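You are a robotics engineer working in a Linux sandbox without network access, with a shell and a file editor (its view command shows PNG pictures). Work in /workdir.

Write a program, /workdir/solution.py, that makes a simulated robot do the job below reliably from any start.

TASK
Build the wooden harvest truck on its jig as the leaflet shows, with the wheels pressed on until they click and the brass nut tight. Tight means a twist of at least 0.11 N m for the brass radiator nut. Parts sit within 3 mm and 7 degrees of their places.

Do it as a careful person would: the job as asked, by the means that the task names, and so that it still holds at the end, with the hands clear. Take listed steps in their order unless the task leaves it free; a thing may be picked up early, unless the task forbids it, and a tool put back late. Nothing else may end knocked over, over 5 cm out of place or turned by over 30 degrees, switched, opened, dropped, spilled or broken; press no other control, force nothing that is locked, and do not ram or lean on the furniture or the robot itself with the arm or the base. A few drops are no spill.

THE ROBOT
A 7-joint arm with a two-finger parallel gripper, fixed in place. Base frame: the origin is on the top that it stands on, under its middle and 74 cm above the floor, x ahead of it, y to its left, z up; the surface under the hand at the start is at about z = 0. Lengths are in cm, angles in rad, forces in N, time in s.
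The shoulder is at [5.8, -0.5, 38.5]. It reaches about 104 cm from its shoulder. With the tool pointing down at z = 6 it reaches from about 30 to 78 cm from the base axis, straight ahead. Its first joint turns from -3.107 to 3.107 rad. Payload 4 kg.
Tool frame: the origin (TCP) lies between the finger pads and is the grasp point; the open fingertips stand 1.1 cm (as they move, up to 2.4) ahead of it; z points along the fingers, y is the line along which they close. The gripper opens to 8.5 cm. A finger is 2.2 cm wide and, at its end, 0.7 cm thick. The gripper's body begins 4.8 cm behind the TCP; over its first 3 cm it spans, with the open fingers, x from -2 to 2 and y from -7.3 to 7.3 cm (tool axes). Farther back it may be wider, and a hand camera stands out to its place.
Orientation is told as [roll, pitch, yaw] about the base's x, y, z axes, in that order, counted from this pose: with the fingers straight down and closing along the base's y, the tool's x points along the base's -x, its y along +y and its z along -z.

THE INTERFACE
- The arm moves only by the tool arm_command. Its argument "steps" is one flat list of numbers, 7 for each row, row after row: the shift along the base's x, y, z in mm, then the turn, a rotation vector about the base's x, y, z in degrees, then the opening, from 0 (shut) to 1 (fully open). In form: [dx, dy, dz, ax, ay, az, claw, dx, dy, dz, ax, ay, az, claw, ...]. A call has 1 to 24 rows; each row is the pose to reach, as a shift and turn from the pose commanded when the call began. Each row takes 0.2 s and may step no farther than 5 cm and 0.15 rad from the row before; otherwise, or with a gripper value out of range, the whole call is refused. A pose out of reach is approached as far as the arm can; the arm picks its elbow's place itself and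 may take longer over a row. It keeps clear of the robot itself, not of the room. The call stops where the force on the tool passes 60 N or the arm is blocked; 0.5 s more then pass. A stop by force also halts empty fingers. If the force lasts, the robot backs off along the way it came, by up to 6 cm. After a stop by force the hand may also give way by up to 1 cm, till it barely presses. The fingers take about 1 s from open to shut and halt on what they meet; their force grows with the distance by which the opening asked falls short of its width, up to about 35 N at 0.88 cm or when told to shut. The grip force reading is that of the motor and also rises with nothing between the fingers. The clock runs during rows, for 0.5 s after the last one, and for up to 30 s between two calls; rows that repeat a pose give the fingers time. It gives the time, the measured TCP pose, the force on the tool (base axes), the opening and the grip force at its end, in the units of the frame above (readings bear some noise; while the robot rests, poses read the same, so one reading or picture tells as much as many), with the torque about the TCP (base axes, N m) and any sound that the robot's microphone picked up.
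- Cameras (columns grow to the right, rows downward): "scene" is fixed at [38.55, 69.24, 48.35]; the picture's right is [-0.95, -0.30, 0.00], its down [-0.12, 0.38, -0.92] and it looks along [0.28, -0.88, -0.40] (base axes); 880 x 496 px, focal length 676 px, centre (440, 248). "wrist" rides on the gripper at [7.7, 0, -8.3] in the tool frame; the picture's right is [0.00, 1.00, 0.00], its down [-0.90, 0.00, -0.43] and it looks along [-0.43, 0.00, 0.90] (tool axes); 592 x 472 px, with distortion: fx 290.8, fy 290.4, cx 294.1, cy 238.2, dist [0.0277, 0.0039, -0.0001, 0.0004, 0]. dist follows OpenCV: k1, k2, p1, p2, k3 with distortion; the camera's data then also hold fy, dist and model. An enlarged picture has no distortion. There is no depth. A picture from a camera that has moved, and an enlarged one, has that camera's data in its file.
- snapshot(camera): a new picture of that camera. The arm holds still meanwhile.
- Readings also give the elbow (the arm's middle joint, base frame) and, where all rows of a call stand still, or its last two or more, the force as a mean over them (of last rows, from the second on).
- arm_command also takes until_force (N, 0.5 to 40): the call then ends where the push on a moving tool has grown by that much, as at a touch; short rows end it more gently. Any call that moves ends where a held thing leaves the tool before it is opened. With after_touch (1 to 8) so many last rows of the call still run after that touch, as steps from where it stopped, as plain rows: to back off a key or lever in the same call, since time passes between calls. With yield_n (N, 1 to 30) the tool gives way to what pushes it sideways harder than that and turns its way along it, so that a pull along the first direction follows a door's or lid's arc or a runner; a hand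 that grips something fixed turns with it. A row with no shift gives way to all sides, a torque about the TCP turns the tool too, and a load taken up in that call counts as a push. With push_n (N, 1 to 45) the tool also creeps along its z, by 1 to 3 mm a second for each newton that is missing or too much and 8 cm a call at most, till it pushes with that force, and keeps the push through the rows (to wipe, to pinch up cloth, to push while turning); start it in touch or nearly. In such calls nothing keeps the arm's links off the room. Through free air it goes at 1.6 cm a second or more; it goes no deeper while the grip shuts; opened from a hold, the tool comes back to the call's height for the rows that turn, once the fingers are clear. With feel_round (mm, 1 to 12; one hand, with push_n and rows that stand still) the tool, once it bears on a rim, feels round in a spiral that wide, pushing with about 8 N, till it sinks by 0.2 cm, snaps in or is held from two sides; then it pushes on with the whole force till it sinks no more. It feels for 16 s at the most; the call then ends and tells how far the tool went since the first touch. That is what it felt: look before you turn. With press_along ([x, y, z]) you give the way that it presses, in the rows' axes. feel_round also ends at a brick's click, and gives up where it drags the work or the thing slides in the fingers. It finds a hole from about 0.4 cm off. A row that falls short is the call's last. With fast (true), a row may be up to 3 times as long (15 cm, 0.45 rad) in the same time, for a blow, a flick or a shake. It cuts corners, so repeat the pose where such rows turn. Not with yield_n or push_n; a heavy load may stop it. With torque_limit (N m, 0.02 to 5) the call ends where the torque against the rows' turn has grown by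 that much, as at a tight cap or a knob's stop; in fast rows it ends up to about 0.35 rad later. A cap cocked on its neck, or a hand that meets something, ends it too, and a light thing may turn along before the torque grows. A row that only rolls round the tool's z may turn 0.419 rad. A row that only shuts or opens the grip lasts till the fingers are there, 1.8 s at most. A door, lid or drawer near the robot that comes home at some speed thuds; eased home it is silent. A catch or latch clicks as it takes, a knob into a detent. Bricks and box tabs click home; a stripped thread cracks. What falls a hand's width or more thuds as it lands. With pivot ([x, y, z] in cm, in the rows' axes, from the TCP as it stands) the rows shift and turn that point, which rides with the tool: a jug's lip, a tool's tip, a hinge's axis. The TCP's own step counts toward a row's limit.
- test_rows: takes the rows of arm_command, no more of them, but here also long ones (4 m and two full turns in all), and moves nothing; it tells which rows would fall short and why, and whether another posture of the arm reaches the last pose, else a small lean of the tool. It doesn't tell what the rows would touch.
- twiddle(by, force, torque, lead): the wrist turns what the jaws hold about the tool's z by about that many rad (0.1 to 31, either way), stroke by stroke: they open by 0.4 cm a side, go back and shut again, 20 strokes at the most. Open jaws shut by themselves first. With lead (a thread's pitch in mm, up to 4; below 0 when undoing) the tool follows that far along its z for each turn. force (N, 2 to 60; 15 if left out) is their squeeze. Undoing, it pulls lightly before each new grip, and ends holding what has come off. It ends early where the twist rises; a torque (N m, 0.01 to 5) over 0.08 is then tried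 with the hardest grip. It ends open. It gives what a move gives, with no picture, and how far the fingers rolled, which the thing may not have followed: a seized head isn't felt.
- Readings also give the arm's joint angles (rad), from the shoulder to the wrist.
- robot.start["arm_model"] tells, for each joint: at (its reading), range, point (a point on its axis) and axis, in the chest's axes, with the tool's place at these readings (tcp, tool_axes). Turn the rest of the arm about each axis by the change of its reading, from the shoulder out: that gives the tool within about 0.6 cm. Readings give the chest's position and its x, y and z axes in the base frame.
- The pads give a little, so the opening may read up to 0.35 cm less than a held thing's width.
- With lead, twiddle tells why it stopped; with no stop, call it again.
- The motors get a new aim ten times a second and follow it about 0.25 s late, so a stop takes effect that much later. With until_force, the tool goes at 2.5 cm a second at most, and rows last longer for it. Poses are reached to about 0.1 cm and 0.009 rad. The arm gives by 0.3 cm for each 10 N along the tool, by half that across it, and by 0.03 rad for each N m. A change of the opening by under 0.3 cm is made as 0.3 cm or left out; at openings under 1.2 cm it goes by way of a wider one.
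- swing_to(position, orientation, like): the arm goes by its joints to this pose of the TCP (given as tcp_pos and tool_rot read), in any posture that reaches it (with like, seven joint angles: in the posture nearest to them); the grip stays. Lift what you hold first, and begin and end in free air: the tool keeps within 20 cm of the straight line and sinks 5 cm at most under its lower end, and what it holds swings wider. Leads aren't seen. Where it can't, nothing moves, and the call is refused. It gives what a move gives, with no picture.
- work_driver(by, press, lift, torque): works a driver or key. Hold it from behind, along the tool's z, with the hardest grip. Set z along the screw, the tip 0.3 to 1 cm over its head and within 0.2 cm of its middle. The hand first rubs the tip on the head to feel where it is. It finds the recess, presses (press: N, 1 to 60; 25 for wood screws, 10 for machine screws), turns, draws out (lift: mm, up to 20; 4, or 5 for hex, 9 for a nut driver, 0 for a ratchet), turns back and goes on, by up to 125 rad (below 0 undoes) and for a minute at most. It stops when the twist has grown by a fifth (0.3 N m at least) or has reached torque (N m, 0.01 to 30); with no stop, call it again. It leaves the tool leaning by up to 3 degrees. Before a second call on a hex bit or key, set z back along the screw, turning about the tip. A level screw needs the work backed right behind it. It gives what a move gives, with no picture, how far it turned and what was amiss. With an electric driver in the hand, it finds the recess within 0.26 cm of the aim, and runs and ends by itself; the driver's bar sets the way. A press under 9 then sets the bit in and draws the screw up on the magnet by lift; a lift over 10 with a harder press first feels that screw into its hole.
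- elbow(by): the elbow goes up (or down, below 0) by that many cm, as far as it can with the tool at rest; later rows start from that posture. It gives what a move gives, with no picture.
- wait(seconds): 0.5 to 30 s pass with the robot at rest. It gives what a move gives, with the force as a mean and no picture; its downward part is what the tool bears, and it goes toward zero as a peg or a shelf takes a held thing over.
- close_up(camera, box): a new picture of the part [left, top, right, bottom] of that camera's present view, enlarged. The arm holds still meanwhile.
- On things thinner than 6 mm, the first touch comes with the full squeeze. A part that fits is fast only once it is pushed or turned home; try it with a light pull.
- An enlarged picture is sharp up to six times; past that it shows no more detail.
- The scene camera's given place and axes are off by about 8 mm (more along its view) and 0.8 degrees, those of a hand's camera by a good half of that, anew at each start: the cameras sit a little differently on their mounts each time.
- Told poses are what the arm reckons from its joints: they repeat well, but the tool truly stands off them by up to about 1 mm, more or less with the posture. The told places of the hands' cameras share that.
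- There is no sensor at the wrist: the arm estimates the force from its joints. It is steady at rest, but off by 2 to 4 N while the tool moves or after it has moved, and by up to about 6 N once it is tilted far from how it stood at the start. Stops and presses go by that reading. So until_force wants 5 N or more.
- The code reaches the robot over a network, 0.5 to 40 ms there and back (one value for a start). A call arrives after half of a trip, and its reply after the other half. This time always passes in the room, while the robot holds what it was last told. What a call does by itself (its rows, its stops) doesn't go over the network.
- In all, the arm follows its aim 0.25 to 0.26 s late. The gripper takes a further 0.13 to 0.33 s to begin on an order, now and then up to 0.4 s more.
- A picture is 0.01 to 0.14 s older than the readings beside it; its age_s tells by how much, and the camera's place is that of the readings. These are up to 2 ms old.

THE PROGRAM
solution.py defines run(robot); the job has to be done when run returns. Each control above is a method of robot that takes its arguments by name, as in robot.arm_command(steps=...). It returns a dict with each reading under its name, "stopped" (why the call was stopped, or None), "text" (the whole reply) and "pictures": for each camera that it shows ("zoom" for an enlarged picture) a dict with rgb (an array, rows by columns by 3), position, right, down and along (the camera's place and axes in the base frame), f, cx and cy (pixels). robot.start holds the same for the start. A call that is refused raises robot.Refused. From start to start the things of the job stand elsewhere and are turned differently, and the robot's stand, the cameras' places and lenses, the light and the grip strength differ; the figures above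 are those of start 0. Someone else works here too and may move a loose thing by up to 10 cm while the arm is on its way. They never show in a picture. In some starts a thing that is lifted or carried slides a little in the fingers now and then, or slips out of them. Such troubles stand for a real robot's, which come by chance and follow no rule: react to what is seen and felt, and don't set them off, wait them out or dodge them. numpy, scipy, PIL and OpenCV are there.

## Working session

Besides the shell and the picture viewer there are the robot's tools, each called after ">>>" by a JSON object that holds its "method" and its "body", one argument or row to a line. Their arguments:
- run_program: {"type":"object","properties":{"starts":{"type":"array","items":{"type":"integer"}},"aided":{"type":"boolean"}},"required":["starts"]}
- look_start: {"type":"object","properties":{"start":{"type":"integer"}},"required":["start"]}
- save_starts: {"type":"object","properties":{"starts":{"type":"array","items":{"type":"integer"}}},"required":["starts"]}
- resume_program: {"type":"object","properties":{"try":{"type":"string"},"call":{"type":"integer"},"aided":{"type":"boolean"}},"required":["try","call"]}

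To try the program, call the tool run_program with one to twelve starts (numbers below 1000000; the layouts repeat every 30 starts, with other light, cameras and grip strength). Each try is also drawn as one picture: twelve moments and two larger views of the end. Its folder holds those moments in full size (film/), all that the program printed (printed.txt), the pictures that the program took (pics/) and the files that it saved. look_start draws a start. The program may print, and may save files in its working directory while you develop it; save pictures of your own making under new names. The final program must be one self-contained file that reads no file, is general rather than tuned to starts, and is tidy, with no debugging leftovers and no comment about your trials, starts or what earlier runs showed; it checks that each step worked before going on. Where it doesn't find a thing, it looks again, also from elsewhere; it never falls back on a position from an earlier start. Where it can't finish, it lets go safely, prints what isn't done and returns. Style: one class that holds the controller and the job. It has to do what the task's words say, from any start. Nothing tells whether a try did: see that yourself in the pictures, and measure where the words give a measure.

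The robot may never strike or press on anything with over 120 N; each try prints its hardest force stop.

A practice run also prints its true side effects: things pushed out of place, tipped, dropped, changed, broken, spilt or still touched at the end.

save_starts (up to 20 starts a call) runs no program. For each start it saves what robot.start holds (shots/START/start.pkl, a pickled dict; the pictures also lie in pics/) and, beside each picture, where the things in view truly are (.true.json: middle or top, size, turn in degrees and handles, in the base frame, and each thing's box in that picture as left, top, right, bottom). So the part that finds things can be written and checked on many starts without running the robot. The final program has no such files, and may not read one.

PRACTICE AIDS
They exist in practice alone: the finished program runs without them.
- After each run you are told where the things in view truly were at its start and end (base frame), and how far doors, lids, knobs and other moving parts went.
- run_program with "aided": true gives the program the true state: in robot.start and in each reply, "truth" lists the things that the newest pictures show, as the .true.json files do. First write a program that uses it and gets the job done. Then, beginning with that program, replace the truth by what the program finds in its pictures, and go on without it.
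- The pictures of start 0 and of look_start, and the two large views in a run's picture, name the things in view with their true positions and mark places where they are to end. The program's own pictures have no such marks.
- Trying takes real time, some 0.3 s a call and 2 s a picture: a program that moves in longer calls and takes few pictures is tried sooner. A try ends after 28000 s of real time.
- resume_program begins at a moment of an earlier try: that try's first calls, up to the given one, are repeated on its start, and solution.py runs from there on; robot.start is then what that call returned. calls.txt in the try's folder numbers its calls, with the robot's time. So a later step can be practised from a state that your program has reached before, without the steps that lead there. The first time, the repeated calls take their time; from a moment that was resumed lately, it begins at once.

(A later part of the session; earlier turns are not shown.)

```bash
cd /workdir && sed -n 420,860p solution.py
```

```text
    TWICE, (0, 0, 1.1), 0.55, [grips(0.7, 1.25, 0.7, (0, 2.9, -2.9))], 0.85)
TAILGATE = kind(
    'tailgate', CREAM + SHADED_CREAM + ORANGE_RED,
    [body(block((-2.8, -0.35, 0), (2.8, 0.35, 2.6), 0.16)), top(2.78, 0.33, 2.52)] + pegs(1.2),
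    [box((-2.8, -0.35, 0), (2.8, 0.35, 2.6))] + peg_solids(1.2), TWICE, (0, 0, 1.1), 0.55,
    [grips(0.7, 1.25, 0.6, (0, 1.5, -1.5)), grips(5.6, 0.5, 0.9, (0,), ACROSS[:1], cost=0.6)])
PUMPKIN = [(1.75 * (1 - abs(z) ** 3.33) ** 0.3, 1.525 * (1 + z)) for z in np.sin(np.linspace(-1.5, 1.5, 19))]
ORANGE, WHITE = (
    kind(name, colour,
         [body(turned(PUMPKIN)), body(turned([(0.49, 3.02), (0.22, 3.9)])), ring(0.22, (0, 0, 3.9))] + holes(0),
         [drum(1.75, 0.9, (0, 0, 1.52)), drum(1.2, 1.52, (0, 0, 1.52)), drum(0.25, 0.45, (0, 0, 3.45))],
         ROUND, (0, 0, 1.3), 0.7, [grips(3.55, 0.7, 0.8), grips(3.55, 1.2, 0.4, cost=1.5)], 0.92)
    for name, colour in (('orange pumpkin', ORANGE_RED), ('white pumpkin', PALE)))

# The frame of the chassis lies in the middle of its deck, with x toward the tailgate.
DECK_HEIGHT, THREAD = 4.2, 0.6
TIGHT, FIRM = 0.15, 0.25  # Twists for the nut, in N m.
PINS = [(-8.3, 4.2), (-5.5, 1.3), (-2.1, 1.3), (0.3, 1.3), (4.4, 2.9), (8.4, 2.9)]
SOCKETS = [(-10.9, 1.4), (3.5, 2.45), (9.3, 2.45), (11.15, 1.2)]
AXLES = [(x, side) for side in (1, -1) for x in (-7.3, 6.9)]
CHASSIS = kind(
    'chassis', [(0.05, 0.2), (-0.12, 0.06), (-1.0, -0.3)],
    [top(11.7, 3, 0)] + [ring(0.29, (x, side * y, 0)) for x, y in SOCKETS for side in (1, -1)]
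    + [body(turned([(0.3, 0), (0.3, height - 0.24), (0.17, height)], (x, 0, 0), count=16)) for x, height in PINS],
    [box((-11.7, -3, -4.2), (11.7, 3, 0)), box((-2.2, -3.9, -4.2), (2.2, 3.9, -0.3)),
     box((-12.7, -1.6, -4.2), (12.7, 1.6, -0.3)), box((-15, -1.6, -4.2), (15, 1.6, -3.4))]
    + [drum(0.3, height / 2, (x, 0, height / 2)) for x, height in PINS]
    + [drum(0.3, 0.9, (x, 3.9 * side, -0.7), axis=1) for x, side in AXLES])
TABLE, WALL = box((-200, -200, -10), (200, 200, -DECK_HEIGHT)), box((-200, 44, -10), (200, 60, 200))
KEEP_CLEAR = [box((-13, -7, -4), (13, 7, 5)), box((-200, -60, -10), (200, -22, 10))]
LEAFLET = kind(
    'leaflet', PALE, [mark([(-21, -9.65, 0.2), (21, -9.65, 0.2), (21, 3.7, 26.5), (-21, 3.7, 26.5)], (0, -0.89, 0.45))],
    [box((-21, -9.65, 0), (21, 9.65, 0.3)), (flat(0, -2.9, 13.3) @ about(0, -0.47), np.array([21, 0.2, 14.9]))])

# The racks, and where the parts stand in them.
WHEEL_SLOTS = [(WHEEL, flat(0, y, 3.3)) for y in (-6, -2, 2, 6)]
PANEL_SLOTS = [(part, flat(0, y, 1.8)) for part, y in ((GRILLE, 5.7), (TAILGATE, 1.9), (SIDE, -1.9), (SIDE, -5.7))]
WHEEL_RACK = kind('wheel rack', DARK, [top(3.2, 8.2, 1.3)], [box((-3.2, -8.2, 0), (3.2, 8.2, 1.3))], TWICE)
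WHEEL_RACK.patches = [body(apply(slot, WHEEL.outlines[0][0])) for _, slot in WHEEL_SLOTS]
PANEL_RACK = kind('panel rack', [(0.06, 0.42), (-0.55, -0.07), (-1.6, 0.2)], [top(5.6, 7.5, 1.8)],
                  [box((-5.6, -7.5, 0), (5.6, 7.5, 1.8))])

# The leaflet's steps: each part, and its place in the frame of the chassis.
STEPS = [(WHEEL, flat(x, 4.1 * side, -0.7, 0 if side > 0 else pi)) for x, side in AXLES] + [
    (CAB, flat(-0.9)), (GRILLE, flat(-10.9, yaw=pi / 2)), (HOOD, flat(-7.1)), (NUT, flat(-8.3, 0, 3.4)),
    (BALE, flat(6.4)), (SIDE, flat(6.4, 2.45)), (SIDE, flat(6.4, -2.45)), (TAILGATE, flat(11.15, yaw=pi / 2)),
    (ORANGE, flat(4.4, 0, 1.6)), (WHITE, flat(8.4, 0, 1.6))]

# How far a fit may be expected to move a pose: along x, y and z, then about them.
ON_TABLE = np.array([1, 1, 0.03, 0.003, 0.003, 0.5])
GRIPPED = np.array([0.04, 0.1, 0.04, 0.006, 0.015, 0.01])
SLID = np.array([0.03, 0.1, 0.3, 0.006, 0.015, 0.01])
LEVEL = np.array([1, 1, 0.5, 0.01, 0.01, 0.1])
NEARLY = np.array([0.1, 0.1, 0.1, 0.003, 0.003, 0.01])
TILTED = np.array([0.1, 0.1, 0.3, 0.02, 0.03, 0.02])
SEATED = np.array([0.04, 0.04, 0.2, 0.03, 0.03, 0.05])
FREE = np.array([1, 1, 1, 0.4, 0.4, 0.4])


class Setback(Exception):
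    """A step did not work out as planned."""


class NoWay(Setback):
    """The arm cannot get to a pose."""


class Impasse(Exception):
    """The job cannot be finished."""


class Part(SimpleNamespace):
    """A thing on the table: its kind, its pose and, once it is fitted, its place on the truck.

    A wheel that has clicked and a nut that is tight are fast.
    """

    __eq__ = object.__eq__
    place, lost, fast = None, False, False


class TruckBuilder:
    """Controls the robot and does the job."""

    def __init__(self, robot):
        self.robot = robot
        self.now = robot.start
        self.aimed = self.tool()
        self.claw = 1.0
        self.mount_error = np.eye(4)
        self.chassis = None
        self.table_tint = np.zeros(3)
        self.screens = list(STAND)
        self.parts = []
        self.failed = []
        self.held = self.width = self.gripped = self.in_hand = self.leant = None

    # Moving the arm.

    def ask(self, control, **arguments):
        """The reply of one of the robot's controls."""
        try:
            return getattr(self.robot, control)(**arguments)
        except self.robot.Refused as refusal:
            raise Setback(str(refusal)) from refusal

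    def call(self, control, **arguments):
        """Works one of the controls that move the arm and keeps its readings; tells what stopped it."""
        self.now = self.ask(control, **arguments)
        return self.now['stopped']

    def tool(self):
        """The measured pose of the tool."""
        pose = flat(*self.now['tcp_pos'])
        pose[:3, :3] = Rotation.from_euler('xyz', self.now['tool_rot']).as_matrix()
        return pose @ TOOL_DOWN

    def opening(self):
        return min(self.now['opening'], FULL_OPENING)

    def feel(self, pose, step=2.0, **options):
        """Moves the tool straight toward a pose, by rows of about this step; tells what stopped it."""
        start = self.aimed
        by, turn = pose[:3, 3] - start[:3, 3], turn_between(start, pose)
        count = int(np.clip(np.ceil(max(norm(by) / step, norm(turn) / 0.1)), 1, 24))
        rows = [[*10 * by * share, *np.degrees(turn) * share, self.claw] for share in np.arange(1, count + 1) / count]
        stopped = self.call('arm_command', steps=np.ravel(rows).tolist(), **options)
        self.aimed = pose
        if stopped and "row's line" in stopped:
            self.aimed = shifted(pose, by * (self.tool() - pose)[:3, 3].dot(by) / by.dot(by))
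        elif stopped or norm((self.tool() - pose)[:3, 3]) > 0.6:
            self.aimed = self.tool()
            stopped = stopped or 'the arm falls short'
        return stopped

    def move(self, pose, step=2.0, **options):
        """Moves the tool straight to a pose, through free air."""
        stopped = self.feel(pose, step, **options)
        if stopped:
            raise Setback(stopped)

    def open(self, width):
        """Sets the fingers to a width."""
        self.claw = float(np.clip(width / FULL_OPENING, 0, 1))
        self.feel(self.aimed)

    def obstacles(self, but=(), table=True):
        """The solids of everything whose place is known."""
        fixed = [] if self.chassis is None else placed(self.chassis, [WALL] + [TABLE] * table + CHASSIS.solids)
        return fixed + self.screens + [solid for part in self.parts if part not in (self.held, *but) and not part.lost
                                       for solid in placed(part.pose, part.kind.solids)]

    def load(self):
        """Balls that fill the hand and what it holds, in the tool frame."""
        balls = hand_balls(self.opening())
        if self.held:
            balls = np.r_[balls, np.c_[apply(self.in_hand, self.held.kind.skin), np.zeros(len(self.held.kind.skin))]]
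        return balls

    def room(self, joints):
        """The gap between the room and the arm with its load, for each posture of a stack."""
        elbow, tool = arm_frames(joints)
        balls = self.load()
        centres = np.concatenate([apply(tool, balls[:, :3]), apply(elbow, np.outer([0, 10, 20], UP))], 1)
        return np.minimum(clearance(centres, np.r_[balls[:, 3], 5, 5, 5], self.obstacles()), mast_gap(joints) + 1)

    def posture(self, pose):
        """The easiest joint angles for a pose."""
        options = arm_joints(pose[None], SWIVELS)
        cost = strain(options) + 0.05 * np.abs(options - self.now['joint angles']).sum(1)
        cost[np.isfinite(cost)] += 5 * np.maximum(1 - self.room(options[np.isfinite(cost)]), 0)
        if np.isinf(cost.min()):
            raise NoWay('a pose is out of reach')
        return options[cost.argmin()]

    def way_is_clear(self, start, end):
        """Whether the joints can go straight from one posture to another."""
        ends = arm_frames(np.array([start, end]))[1][:, :3, 3]
        count = int(norm(ends[1] - ends[0]) / 1.5 + np.abs(end - start).max() / 0.1) + 3
        joints = np.linspace(start, end, count)
        path = arm_frames(joints)[1][:, :3, 3]
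        if norm(path - np.linspace(*ends, count), axis=1).max() > 14 or path[:, 2].min() < ends[:, 2].min() - 3:
            return False
        gap = self.room(joints)
        leeway = [gap[k] - 0.15 + 0.2 * norm(path - path[k], axis=1) for k in (0, -1)]
        return (gap >= np.minimum(2.0, np.minimum(*leeway))).all()

    def route(self, start, end):
        """The shortest clear chain of postures from start to end, by way of raised ones."""
        stops = []
        for joints in (start, end):
            pose = arm_frames(joints)[1]
            raised = [shifted(pose, way * far) for way in (UP, -pose[:3, 2]) for far in (4, 9, 18, 30)]
            stops += list(arm_joints(np.array(raised), joints[2]))
        for share, height in product((0.25, 0.5, 0.75), (10, 18, 36)):
            between = arm_frames(start + share * (end - start))[1]
            between[2, 3] = height
            stops.append(arm_joints(between, 0.0))
            if self.chassis is not None:
                between[:2, 3] = (between[:2, 3] + self.chassis[:2, 3]) / 2
                stops.append(arm_joints(between, 0.0))
        stops = np.array(stops)[np.isfinite(strain(np.array(stops)))]
        stops = np.r_[[start, end], stops[self.room(stops) >= 2.0]]
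        places = arm_frames(stops)[1][:, :3, 3]
        queue, reached = [(0.0, [0])], set()
        while queue:
            length, chain = heappop(queue)
            last = chain[-1]
            if last in reached or (last and not self.way_is_clear(stops[chain[-2]], stops[last])):
                continue
            if last == 1:
                return stops[chain[1:]]
            reached.add(last)
            legs = 10 + norm(places - places[last], axis=1) + 6 * np.abs(stops - stops[last]).max(1)
            for stop in set(range(len(stops))) - reached:
                heappush(queue, (length + legs[stop], chain + [stop]))
        raise NoWay('there is no clear way')

    def travel(self, pose):
        """Takes the tool to a pose in free air, round everything that is known."""
        route = self.route(np.array(self.now['joint angles']), self.posture(pose))
        for stop, joints in zip([*arm_frames(route[:-1])[1], pose], route):
            self.swing(stop, joints)
        self.call('wait', seconds=0.5)

    def swing(self, pose, joints):
        """Goes by the joints to a pose and posture; a way that is refused is taken in halves, and at last by rows."""
        start = np.array(self.now['joint angles'])
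        angles = Rotation.from_matrix((pose @ TOOL_DOWN)[:3, :3]).as_euler('xyz')
        try:
            stopped = self.call('swing_to', position=pose[:3, 3].tolist(), orientation=angles.tolist(),
                                like=joints.tolist())
        except Setback:
            if np.abs(joints - start).max() < 0.15:
                return self.move(pose, until_force=10)
            self.swing(arm_frames((start + joints) / 2)[1], (start + joints) / 2)
            return self.swing(pose, joints)
        self.aimed = self.tool() if stopped else pose
        if stopped:
            raise Setback(stopped)

    def above(self, pose):
        """The lowest pose over this one at which the hand and its load are in free air."""
        poses = shifted(pose, np.outer(np.arange(1.5, 12, 0.75), UP))
        poses = poses[np.isfinite(strain(arm_joints(poses[:, None], SWIVELS)).min(1))]
        if not len(poses):
            raise NoWay('a pose is out of reach')
        return poses[np.minimum(hand_gap(poses, self.load(), self.obstacles()), 2.3).argmax()]

    # Seeing.

    def view_of(self, picture):
        """A picture of the hand camera, made ready for measuring."""
        axes = Rotation.from_matrix(np.transpose([picture[way] for way in ('right', 'down', 'along')]))
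        told = frame(self.now['tcp_pos'], axes.as_rotvec()) @ flat(*-inv(CAMERA)[:3, 3])
        image = cv2.GaussianBlur(picture['rgb'].astype(np.float32) + 8, (0, 0), 0.8)
        return SimpleNamespace(
            told=told, pose=told @ self.mount_error, focal=picture['f'],
            centre=np.array([picture['cx'], picture['cy']]) - 0.5, image=image, tints=np.log(image) @ TINTS,
            hand=placed(self.tool(), hand_solids(self.opening())))

    def look(self, at=None, span=0.0):
        """A picture of the hand camera: its whole view, or enlarged to this span round a point."""
        lens = self.robot.start['pictures']['wrist']
        size = np.array(lens['rgb'].shape[1::-1])
        middle = half = size / 2
        if at is not None:
            x, y, z = apply(inv(self.tool() @ CAMERA), at)
            half = half * np.clip(lens['f'] * span / max(z, 1) / size[1], 1 / 6, 1)
            pixel = np.array([lens['cx'], lens['cy']]) + lens['f'] * np.array([x, y]) / max(z, 1)
            middle = np.clip(pixel, half, size - half)
        edges = np.r_[middle - half, middle + half].astype(int).tolist()
        return self.view_of(self.ask('close_up', camera='wrist', box=edges)['pictures']['zoom'])

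    @staticmethod
    def project(view, points):
        """The pixels of points, and the number of pixels to a cm there."""
        local = (points - view.pose[:3, 3]) @ view.pose[:3, :3]
        scale = view.focal / np.maximum(local[..., 2:], 0.1)
        return view.centre + scale * local[..., :2], scale

    @staticmethod
    def sample(image, pixels):
        """The values of an image at rows of pixels; zero outside it."""
        pixels = pixels.astype(np.float32)
        return cv2.remap(image, pixels[..., 0], pixels[..., 1], cv2.INTER_LINEAR)

    def in_sight(self, view, points, solids):
        """Which of the points are in a picture, and neither behind the hand nor behind one of the solids."""
        pixels = self.project(view, points)[0]
        seen = ((pixels > 3) & (pixels < np.array(view.tints.shape[1::-1]) - 4)).all(1)
        seen[seen] = ~hidden(view.pose[:3, 3], points[seen], view.hand + solids)
        return seen

    def trace(self, view, outlines, pose, spacing):
        """Points along the outlines of a thing as it is seen, and their outward normals in the picture."""
        found, normals = [np.zeros((0, 3))], [np.zeros((0, 2))]
        for points, facing in outlines:
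            points = apply(pose, points)
            points = points[(points - view.pose[:3, 3]) @ view.pose[:3, 2] > 2]
            sight = view.pose[:3, 3] - points.sum(0) / max(len(points), 1)
            if len(points) < 4 or (facing is not None and pose[:3, :3] @ facing @ sight < 0.15 * norm(sight)):
                continue
            pixels = self.project(view, points)[0]
            first = cv2.convexHull(pixels.astype(np.float32), returnPoints=False)[:, 0]
            second = np.roll(first, -1)
            sides = pixels[second] - pixels[first]
            lengths = norm(sides, axis=1) + 1e-9
            count = max(int(lengths.sum() / spacing), 14)
            along = (np.arange(count) + 0.5) / count * lengths.sum()
            k = np.searchsorted(np.cumsum(lengths), along)
            back = (np.cumsum(lengths)[k] - along) / lengths[k]
            found.append(points[second[k]] + (points[first[k]] - points[second[k]]) * back[:, None])
            normals.append(sides[k, ::-1] * [1, -1] / lengths[k, None])
        return np.concatenate(found), np.concatenate(normals)

    def match(self, view, thing, pose, reach, solids):
        """Finds the edges within reach of a thing's outlines.

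        Gives the points of the thing that have one, the planes through the camera in which they are
        seen (as normals in the camera's frame), their votes, and the number of points in sight. An
        edge that runs in a rare direction has a larger vote.
        """
        points, normals = self.trace(view, thing.outlines, pose, 5)
        seen = self.in_sight(view, points, solids + placed(pose, grown(thing.solids, -0.14)))
        points, normals = points[seen], normals[seen]
        if len(points) < 3:
            return SimpleNamespace(points=points[:0], planes=points[:0], votes=np.zeros(0), count=0)
        pixels, scale = self.project(view, points)
        span = max(reach * np.median(scale), 1.5)
        steps = np.arange(-np.ceil(span) - 1, np.ceil(span) + 1.1, 0.5)
        across = pixels[:, None] + steps[:, None] * normals[:, None]
        along = normals[:, None, ::-1] * [1, -1]
        strips = np.array([self.sample(view.image, across + aside * along) for aside in (-2, 0, 2)])
        left, centre, right = strips / np.maximum(strips.mean((0, 2), keepdims=True), 8) @ TINTS * [0.5, 0.5, 0.33]
        profile = left + centre + right
        slope = norm(profile[:, 2:] - profile[:, :-2], axis=2)
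        noise = 0.012 + 1.3 * np.convolve(norm(left - right, axis=2).mean(1), np.full(3, 1 / 3), 'same')
        before, peak, after = slope[:, :-2], slope[:, 1:-1], slope[:, 2:]
        is_edge = (peak >= before) & (peak > after) & (peak > noise[:, None])
        worth = np.sqrt(peak) * np.exp(-0.5 * (steps[2:-2] / span) ** 2) * is_edge
        row, k = np.arange(len(points)), worth.argmax(1)
        bend = np.minimum(before - 2 * peak + after, -1e-6)[row, k]
        offset = steps[2:-2][k] + 0.25 * (before - after)[row, k] / bend
        planes = np.c_[normals, -((normals * (pixels - view.centre)).sum(1) + offset) / view.focal]
        good = worth[row, k] > 0
        votes = (2 + ((normals @ normals.T) ** 8).sum(1)) ** -0.7
        return SimpleNamespace(points=apply(inv(pose), points[good]), votes=votes[good] / votes.mean(),
                               planes=(planes / norm(planes, axis=1, keepdims=True))[good], count=len(points))

    def fit(self, views, thing, pose, leeway, reach=0.4, axes=np.eye(4), solids=()):
        """Fits a thing's pose to the edges in pictures; gives it and the share of the outline that agrees.

        The leeway, along and about the given axes, tells how firmly the first guess is held.
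        """
        pivot = shifted(axes, apply(pose, thing.middle) - axes[:3, 3])
        local, step, quality = inv(pivot) @ pose, np.zeros(6), 0.0
        grain = max(0.012, 0.25 / min(self.project(view, pivot[:3, 3])[1][0] for view in views))
        for reach in np.geomspace(reach, min(reach, 0.06), 4):
            matches = [self.match(view, thing, pose, reach, list(solids)) for view in views]
            points = np.concatenate([found.points for found in matches])
            if len(points) < 10:
                return pose, 0.0
            normals = np.concatenate([found.planes @ view.pose[:3, :3].T for view, found in zip(views, matches)])
            eyes = np.repeat([view.pose[:3, 3] for view in views], [len(found.points) for found in matches], 0)
            for _ in range(5):
                miss = ((apply(pose, points) - eyes) * normals).sum(1)
                ways = normals @ pivot[:3, :3]
                slopes = np.c_[ways, np.cross(apply(local, points), ways)]
                weights = 60 / max(len(miss), 60) / (grain ** 2 + (reach / 4) ** 2 + miss ** 2 * 2)
                step -= np.linalg.solve((slopes.T * weights) @ slopes + np.diag(leeway ** -2.0),
                                        (slopes.T * weights) @ miss + step / leeway ** 2)
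                pose = pivot @ frame(step[:3], step[3:]) @ local
            votes = np.concatenate([found.votes for found in matches])
            quality = votes[np.abs(miss) < 0.04 + 2 * grain].sum() / max(sum(found.count for found in matches), 24)
        twist = turn_between(pivot @ local, pose) @ pose[:3, :3] * thing.spin
        return pose @ frame(turn=-twist), quality / thing.clarity

    def refit(self, views, thing, guesses, leeway, **options):
        """The best of the fits from several first guesses."""
        return max((self.fit(views, thing, guess, leeway, **options) for guess in guesses), key=lambda found: found[1])

    def work_area(self):
        """A grid of points, half a cm apart, on the part of the table where things may be."""
        if self.chassis is None:
            return np.stack(np.meshgrid(np.arange(15, 95, 0.5), np.arange(-55, 55, 0.5), [0.0]), -1)[:, :, 0]
        grid = np.stack(np.meshgrid(np.arange(-56, 60, 0.5), np.arange(-25, 34, 0.5), [-DECK_HEIGHT]), -1)[:, :, 0]
        return apply(self.chassis, grid)

    def likeness(self, view, thing, known):
        """How well each pixel has a thing's colour, which is taken against that of the table."""
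        grid = self.work_area()
        seen = self.in_sight(view, grid.reshape(-1, 3), known).reshape(grid.shape[:2])
        if seen.sum() > 200:
            table = self.sample(view.tints, self.project(view, grid)[0])[seen]
            self.table_tint = np.median(table[table[:, 2] >= np.percentile(table[:, 2], 40)], 0)
        tints = view.tints[:, :, None] - self.table_tint
        off = np.maximum(thing.colours[..., 0] - tints, tints - thing.colours[..., 1]).clip(0) / [0.02, 0.02, 0.12]
        return cv2.GaussianBlur(np.exp(-0.5 * (off ** 2).sum(3).min(2)).astype(np.float32), (0, 0), 1.2)

    def patches(self, view, like, thing, heights, known):
        """Spots with a patch of a thing's colour and size at one of the heights, each with how plain it is."""
        grid, covers = self.work_area(), []
        spread = np.sqrt(np.prod(np.sort(thing.size)[1:]))
        for height in heights:
            seen = self.in_sight(view, (grid + height * UP).reshape(-1, 3), known).reshape(grid.shape[:2])
            cover = self.sample(like, self.project(view, grid + height * UP)[0]) * seen
            core, surroundings = (cv2.GaussianBlur(cover, (0, 0), share * spread) for share in (0.55, 1.5))
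            covers.append(core - surroundings)
        cover = np.max(covers, 0)
        for _ in range(5 * len(heights)):
            peak = np.unravel_index(cover.argmax(), cover.shape)
            if cover[peak] > 0.06:
                yield grid[peak] + heights[np.argmax(covers, 0)[peak]] * UP, cover[peak]
            cover[norm(grid - grid[peak], axis=2) < 2 + thing.size.max() / 3] = 0

    def enclose(self, views, likes, thing, poses, shifts, known):
        """Shifts each pose to where its outline best parts a thing's colour from the rest; the best come first."""
        guesses, depths = [], (0.25, min(0.25 + thing.size[:2].min() / 8, 0.7))
        for pose in poses:
            scores, share = np.zeros(len(shifts)), 0.0
            for view, like in zip(views, likes):
                scale = self.project(view, pose[:3, 3])[1][0]
                points, normals = self.trace(view, thing.patches, pose, scale * thing.size.max() / 14)
                seen = self.in_sight(view, points, known)
                if seen.any():
                    pixels = self.project(view, points[seen] + shifts[:, None])[0]
                    scores += sum(side * self.sample(like, pixels - side * depth * scale * normals[seen]).sum(1)
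                                  for side in (1, -1) for depth in depths) / 2 / len(seen)
                    share += seen.mean()
            guesses.append((scores.max() / max(share, 0.6 * len(views)), shifted(pose, shifts[scores.argmax()])))
        return sorted(guesses, key=lambda guess: -guess[0])

    def find(self, view, thing, rest, known):
        """Looks for a thing that stands on the table in a known way; gives its pose and how sure that is."""
        like, best = self.likeness(view, thing, known), (None, 0.0)
        span = np.linspace(-1, 1, 13) * (1 + thing.size.max() / 6)
        shifts = np.array(list(product(span, span, [0])))
        turns = about(2, np.arange(0, 2 * pi, pi / 24 if thing.size.max() > 10 else pi / 12)) @ rest
        for spot, _ in self.patches(view, like, thing, [apply(rest, thing.middle)[2]], known):
            guesses = self.enclose([view], [like], thing, shifted(turns, spot * [1, 1, 0]), shifts, known)
```

```bash
cd /workdir && sed -n 860,1290p solution.py
```

```text
            guesses = self.enclose([view], [like], thing, shifted(turns, spot * [1, 1, 0]), shifts, known)
            for share, guess in guesses[:8]:
                if share > max(0.2, 0.75 * guesses[0][0]):
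                    pose, quality = self.fit([view], thing, guess, ON_TABLE, 0.6, solids=known)
                    sure = quality * min(share / 0.6, 1) + 0.05 * share
                    if sure > best[1]:
                        best = pose, sure
        return best

    def bulks(self, views, likes, thing, spot, known):
        """The middles of the largest volumes near a spot that have a thing's colour in every view of them."""
        cells = spot * [1, 1, 0] + np.moveaxis(np.mgrid[-8:8.1:0.4, -8:8.1:0.4, 0.2:11:0.4], 0, -1)
        points, fill, count = cells.reshape(-1, 3), 1.0, 0
        for view, like in zip(views, likes):
            seen = self.in_sight(view, points, known)
            values = self.sample(like, self.project(view, cells.reshape(len(cells), -1, 3))[0]).ravel()
            fill, count = np.minimum(fill, np.where(seen, values, 1)), count + seen
        fill = (fill * (count >= 0.6 * len(views))).reshape(cells.shape[:3])
        bulk = gaussian_filter(fill, thing.size.max() / 4 / 0.4, mode='constant').ravel()
        for _ in range(2):
            near = norm(points - points[bulk.argmax()], axis=1) < 0.6 * thing.size.max()
            if bulk.max() > 0.01:
                yield np.average(points[near], 0, fill.ravel()[near] + 1e-9)
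            bulk[near] = 0

    def posed(self, views, thing, spot, last, known):
        """Fits a thing that lies near a spot, in any way and on anything; gives its pose and how sure that is."""
        likes = [self.likeness(view, thing, known) for view in views]
        turns = [about(2, yaw) @ rest for rest in thing.rests for yaw in np.arange(24) * pi / 12]
        turns += [frame(turn=turn) for turn in Rotation.random(500, random_state=0).as_rotvec()]
        shifts = np.array(list(product(np.linspace(-1, 1, 5), repeat=3)))
        nudges = [np.eye(4)] + [about(axis, angle) for axis, angle in product(range(3), (-0.3, -0.12, 0.12, 0.3))]
        changes = np.abs(np.abs(CUBE[:, :3, :3]) @ thing.size - thing.size).max(1)
        flips = CUBE[changes < 0.2 * thing.size.max()]
        nudges, flips = (flat(*thing.middle) @ stack @ flat(*-thing.middle) for stack in (nudges, flips))
        found = [(0.0, 0.0, None)]

        def weigh(guess, solids):
            pose, quality = self.fit(views, thing, guess, FREE, 0.5, solids=solids)
            found.append((self.evidence(views, likes, thing, pose, quality, solids), quality, pose))

        weigh(last, known)
        for centre in self.bulks(views, likes, thing, spot, known):
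            near = [solid for solid in known if clearance(centre[None, None], np.array([12.0]), [solid])[0] < 0]
            poses = [shifted(turn, centre - apply(turn, thing.middle)) for turn in turns]
            for _, guess in self.enclose(views, likes, thing, poses, shifts * thing.size.max() / 6, near)[:12]:
                for scale in (0.7, 0.35):
                    guess = self.enclose(views, likes, thing, guess @ nudges, shifts * scale, near)[0][1]
                weigh(guess, near)
            best = max(found, key=lambda entry: entry[0])[2]
            for guess in () if best is None else best @ flips:
                weigh(guess, known)
        _, quality, best = max(found, key=lambda entry: entry[0])
        return best, quality

    def evidence(self, views, likes, thing, pose, quality, known):
        """How much speaks for a fitted pose: edges found less those missed, the colour, a support and room for it."""
        def gaps(points):
            points = apply(pose, points)
            return np.minimum(clearance(points[:, None], np.zeros(1), known), points[:, 2])

        length = sum(self.match(view, thing, pose, 0.06, known).count / self.project(view, pose[:3, 3])[1][0]
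                     for view in views)
        share = self.enclose(views, likes, thing, [pose], np.zeros((1, 3)), known)[0][0]
        has_room = np.median(gaps((thing.core + thing.middle) / 2)) > 0
        misfit = max(gaps(thing.skin).min(), -gaps(thing.core).min(), 0)
        return (quality - 0.3) * length * max(share, 0) * has_room / (1 + (misfit / 0.6) ** 4)

    def aim(self, point, distance, headings=np.arange(12) * pi / 6, slants=(0, 0.25, -0.25, 0.45, -0.45, -0.7)):
        """Brings the camera to where it looks down at a point, in the easiest of the given ways."""
        ways = np.array([about(2, yaw) @ about(1, -slant) @ TOOL_DOWN @ about(2, pi / 2)
                         for yaw, slant in product(headings, slants)])
        cameras = shifted(ways, point - distance * ways[:, :3, 2])
        poses = cameras @ inv(CAMERA)
        joints = arm_joints(poses[:, None], SWIVELS)
        cost = strain(joints) + 0.25 * np.abs(joints - self.now['joint angles']).max(-1)
        cost[np.isnan(cost)] = np.inf
        joints = joints[np.arange(len(poses)), cost.argmin(1)]
        cost = cost.min(1) + 1.5 * np.abs(np.tile(slants, len(headings)) - slants[0])
        for k in np.argsort(cost)[:np.isfinite(cost).sum()]:
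            if self.room(joints[k][None])[0] >= 2.5 and not hidden(cameras[k, :3, 3], point[None], self.screens)[0]:
                with suppress(NoWay):
                    self.travel(poses[k])
                    return True
        return False

    # Taking stock.

    def find_chassis(self):
        """Rises clear of everything and looks for the chassis round where the scene camera points."""
        scene = self.robot.start['pictures']['scene']
        middle = scene['position'] + scene['along'] * (10 - scene['position'][2]) / scene['along'][2]
        self.move(shifted(self.aimed, UP * max(36 - self.aimed[2, 3], 0)))
        for aside in ((0, 0), (8, 0), (-8, 0), (0, 10), (0, -10)):
            sight = (self.aimed @ CAMERA)[:3]
            seen = sight[:, 3] - sight[:, 2] * sight[2, 3] / sight[2, 2]
            self.feel(shifted(self.aimed, np.r_[middle[:2] + aside - seen[:2], 0]), 3.5)
            self.call('wait', seconds=0.5)
            pose, sure = self.find(self.look(), CHASSIS, flat(z=DECK_HEIGHT), STAND)
            if sure > 0.4:
                guesses = [pose @ flat(x, y, yaw=yaw) for x, y, yaw in product((-0.5, 0, 0.5), (-0.3, 0.3), BOTH)]
                pose, sure = self.refit([self.look(pose[:3, 3], 26)], CHASSIS, guesses, LEVEL)
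            if sure > 0.62:
                return flat(*pose[:2, 3], DECK_HEIGHT, heading(pose))
        raise Setback('the chassis was not found')

    def calibrate(self):
        """Looks at the chassis from several sides to learn its pose and how the camera sits on the hand."""
        views, poses = [], []
        outward = np.arctan2(*(self.chassis[:2, 3] - SHOULDER[:2])[::-1]) + pi
        for x, yaw, slant in ((-8, 2.3, 0.25), (8, 1.2, 0.4), (-8, 0.4, -0.1),
                              (8, -0.3, 0.25), (-8, -1.3, -0.1), (8, -2.3, 0.25)):
            spot = apply(self.chassis, (x, 0, 0))
            if self.aim(spot, 22, outward + yaw + np.array([-0.2, 0, 0.2]), [slant, slant + 0.2]):
                view = self.look(apply(self.chassis, (x / 2, 0, 0)), 20)
                guesses = [self.chassis @ flat(x, y) for x, y in product(np.linspace(-1.4, 1.4, 5), repeat=2)]
                pose, quality = self.refit([view], CHASSIS, guesses, LEVEL, reach=0.6)
                if quality > 0.62:
                    views.append(view)
                    poses.append(pose)
        if len(views) < 4:
            raise Setback('the chassis was not seen well enough')
        matches = [self.match(view, CHASSIS, pose, 0.06, []) for view, pose in zip(views, poses)]

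        def misses(x):
            error, chassis = frame(x[:3], x[3:6]), self.chassis @ flat(x[6], x[7], 0, x[8])
            return np.concatenate([(apply(inv(view.told @ error) @ chassis, found.points) * found.planes).sum(1)
                                   for view, found in zip(views, matches)])

        x = least_squares(misses, np.zeros(9), loss='soft_l1', f_scale=0.03).x
        self.mount_error, self.chassis = frame(x[:3], x[3:6]), self.chassis @ flat(x[6], x[7], 0, x[8])

    def find_leaflet(self, views):
        """The pose behind the chassis at which the leaflet's rim is palest against its surroundings."""
        x, y, yaw = np.meshgrid(np.arange(-21, 22, 1.5), np.arange(22, 39, 1.0), np.radians(np.arange(-27, 28, 3)))
        spots = np.c_[x.ravel(), y.ravel(), np.full(x.size, -DECK_HEIGHT)]
        poses = self.chassis @ shifted(about(2, yaw.ravel()), spots)
        rim = LEAFLET.outlines[0][0]
        rims = [apply(poses, rim + share * (rim - LEAFLET.middle)) for share in (-0.07, 0.07)]
        scores = 0
        for view in views:
            like = self.likeness(view, LEAFLET, self.screens)
            inner, outer = (self.sample(like, self.project(view, points)[0]) for points in rims)
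            scores += (inner - outer).sum(1)
        return self.refit(views, LEAFLET, poses[np.argsort(-scores)[:6]], ON_TABLE, reach=1.0)

    def held_solids(self):
        """The solids of what is in the hand."""
        return placed(self.tool() @ self.in_hand, grown(self.held.kind.solids, 0.1)) if self.held else []

    def cover(self, *but):
        """The solids that may hide something from the camera."""
        return self.obstacles(but, table=False) + ([] if self.held in but else self.held_solids())

    def confirm(self, thing, pose):
        """Fits a thing on the table anew, enlarged and every way round; it counts only if it is in full view."""
        middle = apply(pose, thing.middle)
        view = self.look(middle, 4 + 1.2 * thing.size.max())
        yaws = [0] if thing.symmetries is ROUND else BOTH + ACROSS if thing is CAB else BOTH
        guesses = [shifted(about(2, yaw) @ shifted(pose, -middle), middle + (x, y, 0))
                   for yaw, x, y in product(yaws, (-0.5, 0, 0.5), (-0.5, 0, 0.5))]
        pose, quality = self.refit([view], thing, guesses, ON_TABLE, solids=self.cover())
        points = apply(pose, np.r_[thing.skin, [thing.middle]])
        has_room = clearance(points[None], np.zeros(len(points)), self.cover())[0] > -0.5
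        seen = self.in_sight(view, self.trace(view, thing.outlines, pose, 5)[0], self.cover())
        return pose, quality * has_room * (seen.sum() > 0.7 * len(seen))

    def viewpoints(self, first=()):
        """Takes the camera over the table from place to place, and round again turned another way."""
        spots = [apply(self.chassis, (x, y, -DECK_HEIGHT)) for x, y in ((0, 0), (-30, -1), (32, -1), (0, 12))]
        rounds = [(42, np.arange(12) * pi / 6), (34, [2.6, 3.1, 3.6]), (34, [1.1, 1.6, 2.1]), (34, [4.2, 4.7, 5.2])]
        for distance, headings in rounds:
            for spot in list(first) + spots:
                if self.aim(spot, distance, np.arctan2(*(spot - SHOULDER)[1::-1]) + np.array(headings)):
                    yield self.look()

    def take_stock(self):
        """Finds the chassis, the leaflet, the racks and the loose parts."""
        self.chassis = self.find_chassis()
        self.screens = STAND + placed(self.chassis, [box((-36, 22, -5), (36, 44, 24))])
        self.calibrate()
        views = []
        for view in self.viewpoints([apply(self.chassis, (0, 14, -DECK_HEIGHT))]):
            views.append(view)
            leaflet, quality = self.find_leaflet(views)
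            if quality > 0.5:
                self.screens = STAND + placed(leaflet, grown(LEAFLET.solids, 0.7))
                break
        missing = [(WHEEL_RACK, WHEEL_SLOTS), (PANEL_RACK, PANEL_SLOTS)]
        missing += [(loose, []) for loose in (CAB, HOOD, BALE, ORANGE, WHITE, NUT)]
        for view in self.viewpoints():
            for base, slots in list(missing):
                thing = assembly(base, slots)
                pose, sure = self.find(view, thing, flat(), self.cover())
                if sure > 0.35:
                    pose, sure = self.confirm(thing, pose)
                if sure > 0.62:
                    missing = [entry for entry in missing if entry[0] is not base]
                    self.parts += [Part(kind=member, pose=pose @ slot) for member, slot in [(base, np.eye(4))] + slots]
            if not missing:
                return
        raise Setback('not found: ' + ', '.join(base.name for base, _ in missing))

    def loose(self):
        """The parts that are not on the truck yet."""
        return [part for part in self.parts if part.kind.grips and part.place is None]

    def review(self):
        """Checks that the chassis is down in its jig and that each loose part is still where it was."""
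        self.open(FULL_OPENING)
        if self.aim(self.chassis[:3, 3], 24, slants=(0.45, 0.25, 0.7)):
            self.settle()
        for part in self.loose():
            if not part.lost and self.aim(apply(part.pose, part.kind.middle), 24):
                self.recheck(part, [self.close_look(part.kind, part.pose)])

    def recheck(self, part, views):
        """Fits a loose part anew where it was; it is lost if it is not there."""
        pose, quality = self.fit(views, part.kind, part.pose, ON_TABLE, solids=self.cover(part))
        part.pose, part.lost = (pose, False) if quality > 0.55 else (part.pose, True)

    def unexplained(self, view, thing, known):
        """How well each pixel has a thing's colour, counted less where a known part of such a colour is seen."""
        like = self.likeness(view, thing, known)
        for other in self.parts:
            low = np.maximum(thing.colours[:, None, :, 0], other.kind.colours[..., 0])
            high = np.minimum(thing.colours[:, None, :, 1], other.kind.colours[..., 1])
            if not other.lost and (low < high).all(2).any():
                outline = cv2.convexHull(self.project(view, apply(other.pose, other.kind.skin))[0].astype(np.int32))
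                like *= cv2.fillConvexPoly(np.ones_like(like), outline, 0.35)
        return like

    def leads(self, part):
        """Spots where a lost part may be, each with how often it has been tried.

        The first is where the part was; patches of its colour follow, the plainest and nearest first.
        """
        thing, last = part.kind, np.minimum(apply(part.pose, part.kind.middle), (np.inf, np.inf, 6))
        tried = last[None]
        yield last, 0
        for view in self.viewpoints([last * [1, 1, 0]]):
            known = self.cover()
            like = self.unexplained(view, thing, known)
            patches = list(self.patches(view, like, thing, (1, 2.5, 5.5), grown(known, 0.2)))
            for _ in range(min(len(patches), 2)):
                tries = np.array([(norm((tried - spot)[:, :2], axis=1) < 4).sum() for spot, _ in patches])
                k = np.argmax([plain / (8 + norm(spot - last)) for spot, plain in patches] / 3.0 ** tries)
                tried = np.r_[tried, [patches[k][0]]]
                yield patches[k][0], tries[k]

    def search(self, part):
        """Looks for a part that is not where it was."""
        self.open(FULL_OPENING)
        for spot, tries in self.leads(part):
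            self.study(spot, part, 0.4 * tries)
            if not part.lost:
                return
        raise Impasse(f'the {part.kind.name} was not found')

    def study(self, spot, sought, turn):
        """Looks closely at a spot from several sides, for a lost part and for any others that it has disturbed."""
        outward = np.arctan2(*(spot - SHOULDER)[1::-1]) + turn + np.array([-0.3, 0, 0.3])
        views = [self.look(spot, 10 + 1.2 * sought.kind.size.max()) for heading in (-2.2, -0.8, 0.8, 2.2)
                 if self.aim(spot, 21, outward + heading, (0.5, 0.3, 0.7, 0.1, 0.9))]
        nearby = [part for part in self.loose() if part is not sought and norm(part.pose[:3, 3] - spot) < 12]
        for part in nearby:
            middle = apply(part.pose, [part.kind.middle])
            if not part.lost and sum(self.in_sight(view, middle, self.cover(part))[0] for view in views) > 1:
                self.recheck(part, views)
        for part in [sought] + nearby:
            if part.lost and len(views) > 1:
                pose, quality = self.posed(views, part.kind, spot, part.pose, self.cover())
                if quality > 0.65:
                    part.pose, part.lost = self.untwisted(part.kind, pose), False

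    def untwisted(self, thing, pose):
        """The pose of a round thing, turned about its axis so that its x lies level or along the truck."""
        axis = pose[:3, :3] @ thing.spin
        level = np.cross(UP, axis) if abs(axis[2]) < 0.98 else self.chassis[:3, 0]
        return pose @ frame(turn=thing.spin * np.arctan2(np.cross(pose[:3, 0], level) @ axis, pose[:3, 0] @ level))

    # Choosing grips.

    def mishaps(self, tools):
        """A cost for each tool pose of a stack at which moves have failed; after the second one it is given up."""
        count = np.zeros(len(tools))
        for pose in self.failed:
            count += (np.abs(tools - pose)[:, :3] * [4, 4, 4, 0.7]).max((1, 2)) < 1
        return np.where(count > 1, np.inf, 1.5 * count)

    def table_slack(self, part):
        """From how high a part may be let go over the table; higher for one that has slid up between the fingers."""
        if part is not self.held:
            return TABLE_SLACK
        balls = self.load()
        heights = apply(self.tool(), balls[:, :3])[:, 2] - balls[:, 3]
        return np.clip(heights[-len(part.kind.skin):].min() - heights.min() + 0.15, TABLE_SLACK, 1.2)

    def rate(self, part, pose, grips, wanted, taking=False, fitting=False):
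        """The cost of each wanted grip for taking a part from a pose or leaving it there.

        A part that looks the same in several ways round is rated in the best one, which is given too.
        """
        thing, (holds, widths, costs) = part.kind, grips
        ways = pose @ thing.symmetries
        slants, rolls = (ways[:, 2, :3] @ holds[:, :3, axis].T for axis in (2, 1))
        live = wanted & (slants < -0.4) & (np.abs(rolls) < 0.7)
        if thing is WHEEL:
            live[np.arange(len(ways)) % 3 > 0] &= costs < MAKESHIFT
        if fitting and thing is NUT:
            live &= (slants < -0.997) & (norm(holds[:, :2, 3], axis=1) < 0.2)
        cost = 1.5 * np.arccos(np.clip(-slants, -1, 1)) + 5 * np.maximum(slants + 0.65, 0) + np.abs(rolls)
        cost[~live] = np.inf
        if taking or (fitting and self.engaged(part, pose)):
            slack = 0
        else:
            slack = thing.slack if fitting else self.table_slack(part)
        lift = 1.3 * fitting * pose[:3, :3] @ thing.entry
        others = self.obstacles([part])
        own = placed(shifted(pose, slack * UP), thing.solids)
        least = 0.1 if grips is thing.grips else -0.05
        for width in np.unique(widths[live.any(0)]):
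            way, hold = np.nonzero(live & (widths == width))
            tools = shifted(ways[way] @ holds[hold], slack * UP)
            carried = [tools, shifted(tools, lift), shifted(tools, lift + 3 * UP)]
            empty = [tools @ flat(z=-back) for back in (0, 2, 4, 7)]
            shut, opened = hand_balls(width), hand_balls(min(width + (SPARE if taking else RELEASE), FULL_OPENING))
            extra = self.mishaps(tools)
            for stack, balls, solids in ((carried, shut, others), (empty, opened, others + own)):
                for poses in stack:
                    good = np.isfinite(extra)
                    gap = hand_gap(poses[good], balls, solids)
                    extra[good] += np.where(gap > least, 0.5 * np.maximum(0.3 - gap, 0), np.inf)
            good = np.isfinite(extra)
            strains = [strain(arm_joints(poses[good, None], SWIVELS)) for poses in (tools, carried[-1], empty[-1])]
            extra[good] += sum(strains).min(1) / 3
            good = np.isfinite(extra)
            for poses, spot in ((empty[-1], pose), (carried[-1], shifted(pose, lift + 3 * UP)), (empty[1], pose)):
                extra[good] += 0.4 * self.blind_spots(thing, spot, poses[good], others)
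            cost[way, hold] += extra
        return cost.min(0), ways[cost.argmin(0)]

    @staticmethod
    def blind_spots(thing, pose, tools, solids):
        """How many of three points of a thing the solids hide from the camera, for each tool pose of a stack."""
        points = apply(pose, thing.middle + np.outer([0, 0.4, -0.4], thing.size * [1, 0, 0.5]))
        return sum(hidden(point, (tools @ CAMERA)[:, :3, 3], grown(solids, -0.2)) for point in points if len(tools))

    @staticmethod
    def misses(thing, pose, goal):
        """How far each point of a part is from where it is at a goal, in the goal's axes."""
        misses = apply(pose - goal @ thing.symmetries, thing.skin) @ goal[:3, :3]
        return misses[np.abs(misses).max((1, 2)).argmin()]

    def engaged(self, part, goal):
        """Whether a part is on the pins of a goal, if not all the way."""
        pose, depth = self.tool() @ self.in_hand if part is self.held else part.pose, norm(part.kind.entry)
        miss, way = self.misses(part.kind, pose, goal), part.kind.entry / depth
        return norm(np.cross(miss, way), axis=1).max() < 0.7 and np.abs(miss @ way).mean() < depth - 0.3

    def in_the_way(self, thing, goal):
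        """The loose parts that a thing would touch on its last stretch to a goal."""
        entry, points = goal[:3, :3] @ thing.entry, apply(goal, np.r_[thing.skin, [thing.middle]])
        points = np.concatenate([points + 1.3 * share * entry for share in (0, 0.5, 1)])
        return [other for other in self.loose() if other is not self.held and not other.lost
                and clearance(points[None], np.zeros(len(points)), placed(other.pose, other.kind.solids))[0] < 0.7]

    def transfers(self, part, goals, limit, fitting=False):
        """For each goal the best single grip, of a cost below the limit, that takes a part there; or None."""
        if part is self.held:
            grips = inv(self.in_hand)[None], np.array([self.width]), np.zeros(1)
            take_cost, starts = np.zeros(1), [part.pose]
        else:
            grips = part.kind.grips
            take_cost, starts = self.rate(part, part.pose, grips, grips[2] < limit, taking=True)
        for goal in goals:
            cost, ends = self.rate(part, goal, grips, np.isfinite(take_cost), fitting=fitting)
            cost += take_cost + grips[2]
            k = cost.argmin()
            plan = SimpleNamespace(part=part, cost=cost[k], width=grips[1][k], take=starts[k] @ grips[0][k],
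                                   goal=ends[k], fitting=fitting)
            yield plan if np.isfinite(plan.cost) else None

    def handiness(self, part, spots):
        """How handy each spot of the table is for a part, and whether the part has room there.

        A handy spot is well within reach, and away from other things and from the edge.
        """
        solids = self.obstacles([part], table=False) + placed(self.chassis, KEEP_CLEAR)
        gap = sum(clearance(spots[:, None] + UP, np.array([radius]), solids) for radius in (3, 6))
        return gap - np.abs(norm(spots[:, :2] - SHOULDER[:2], axis=1) - 46) / 8, gap > part.kind.size.max() - 6

    def free_spots(self, part):
        """The handiest places on the table where a part can be put down and taken up again."""
        spots = apply(self.chassis, list(product(np.arange(-39, 40, 3), np.arange(-15, 22, 3), [-DECK_HEIGHT])))
        worth, free = self.handiness(part, spots)
        worth -= norm(spots - part.pose[:3, 3], axis=1) / 30
        for _ in range(4):
            if free.any():
                spot = spots[free][worth[free].argmax()]
                free &= norm(spots - spot, axis=1) >= 8
                yield spot

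    def drag_plan(self, part):
        """The best way to drag a part that no grip reaches to a handier spot, under the shut fingertips; or None."""
        thing, others, balls = part.kind, self.obstacles([part]), hand_balls(0)
        points = apply(part.pose, np.r_[thing.skin, [thing.middle]])
        paths = about(2, np.arange(24) * pi / 12)[:, None, :3, 0] * np.arange(7)[:, None]
        shifts, best = paths.reshape(-1, 3), None
        gaps = clearance(points + shifts[:, None], np.zeros(len(points)), others).reshape(24, 7)
        worth = self.handiness(part, points[-1] * [1, 1, 0] + shifts)[0].reshape(24, 7)
        gains = np.where(np.minimum.accumulate(gaps, 1) > gaps[0, 0] - 0.2, worth - worth[0, 0], 0)
        for *lean, yaw, x, y, z in np.random.default_rng(0).uniform(-1, 1, (1200, 6)) * [0.7, 0.7, pi, 0.4, 0.4, 0.4]:
            tool = frame(turn=(*lean, 0)) @ about(2, yaw) @ TOOL_DOWN
            tips = apply(tool, balls[:, :3])
            tool = shifted(tool, apply(part.pose, thing.middle + thing.size * (x, y, z)) - tips[tips[:, 2].argmin()])
            tools = shifted(tool, np.outer(np.arange(50, -10, -1) / 10, UP))
            tool = tools[(hand_gap(tools, balls, placed(part.pose, thing.solids)) < 0.05).argmax()]
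            if hand_gap(tool[None], balls, others)[0] > 0.05:
                tools = shifted(tool, shifts)
                cost = strain(arm_joints(tools[:, None], SWIVELS)).min(1)
                cost[hand_gap(tools, balls, others) <= 0.05] = np.inf
                cost = np.maximum.accumulate(cost.reshape(24, 7), 1) + np.where(gains > 0.5, -gains, np.inf)
                cost += norm(lean) + 3 * norm((x, y, z)) + self.mishaps(tool[None])[0]
                if cost.min() < (best.cost if best else np.inf):
                    best = SimpleNamespace(part=part, cost=cost.min(), take=tool, by=shifts[cost.argmin()],
                                           goal=None, fitting=False)
        return best

    @staticmethod
    def racked(thing, pose):
```

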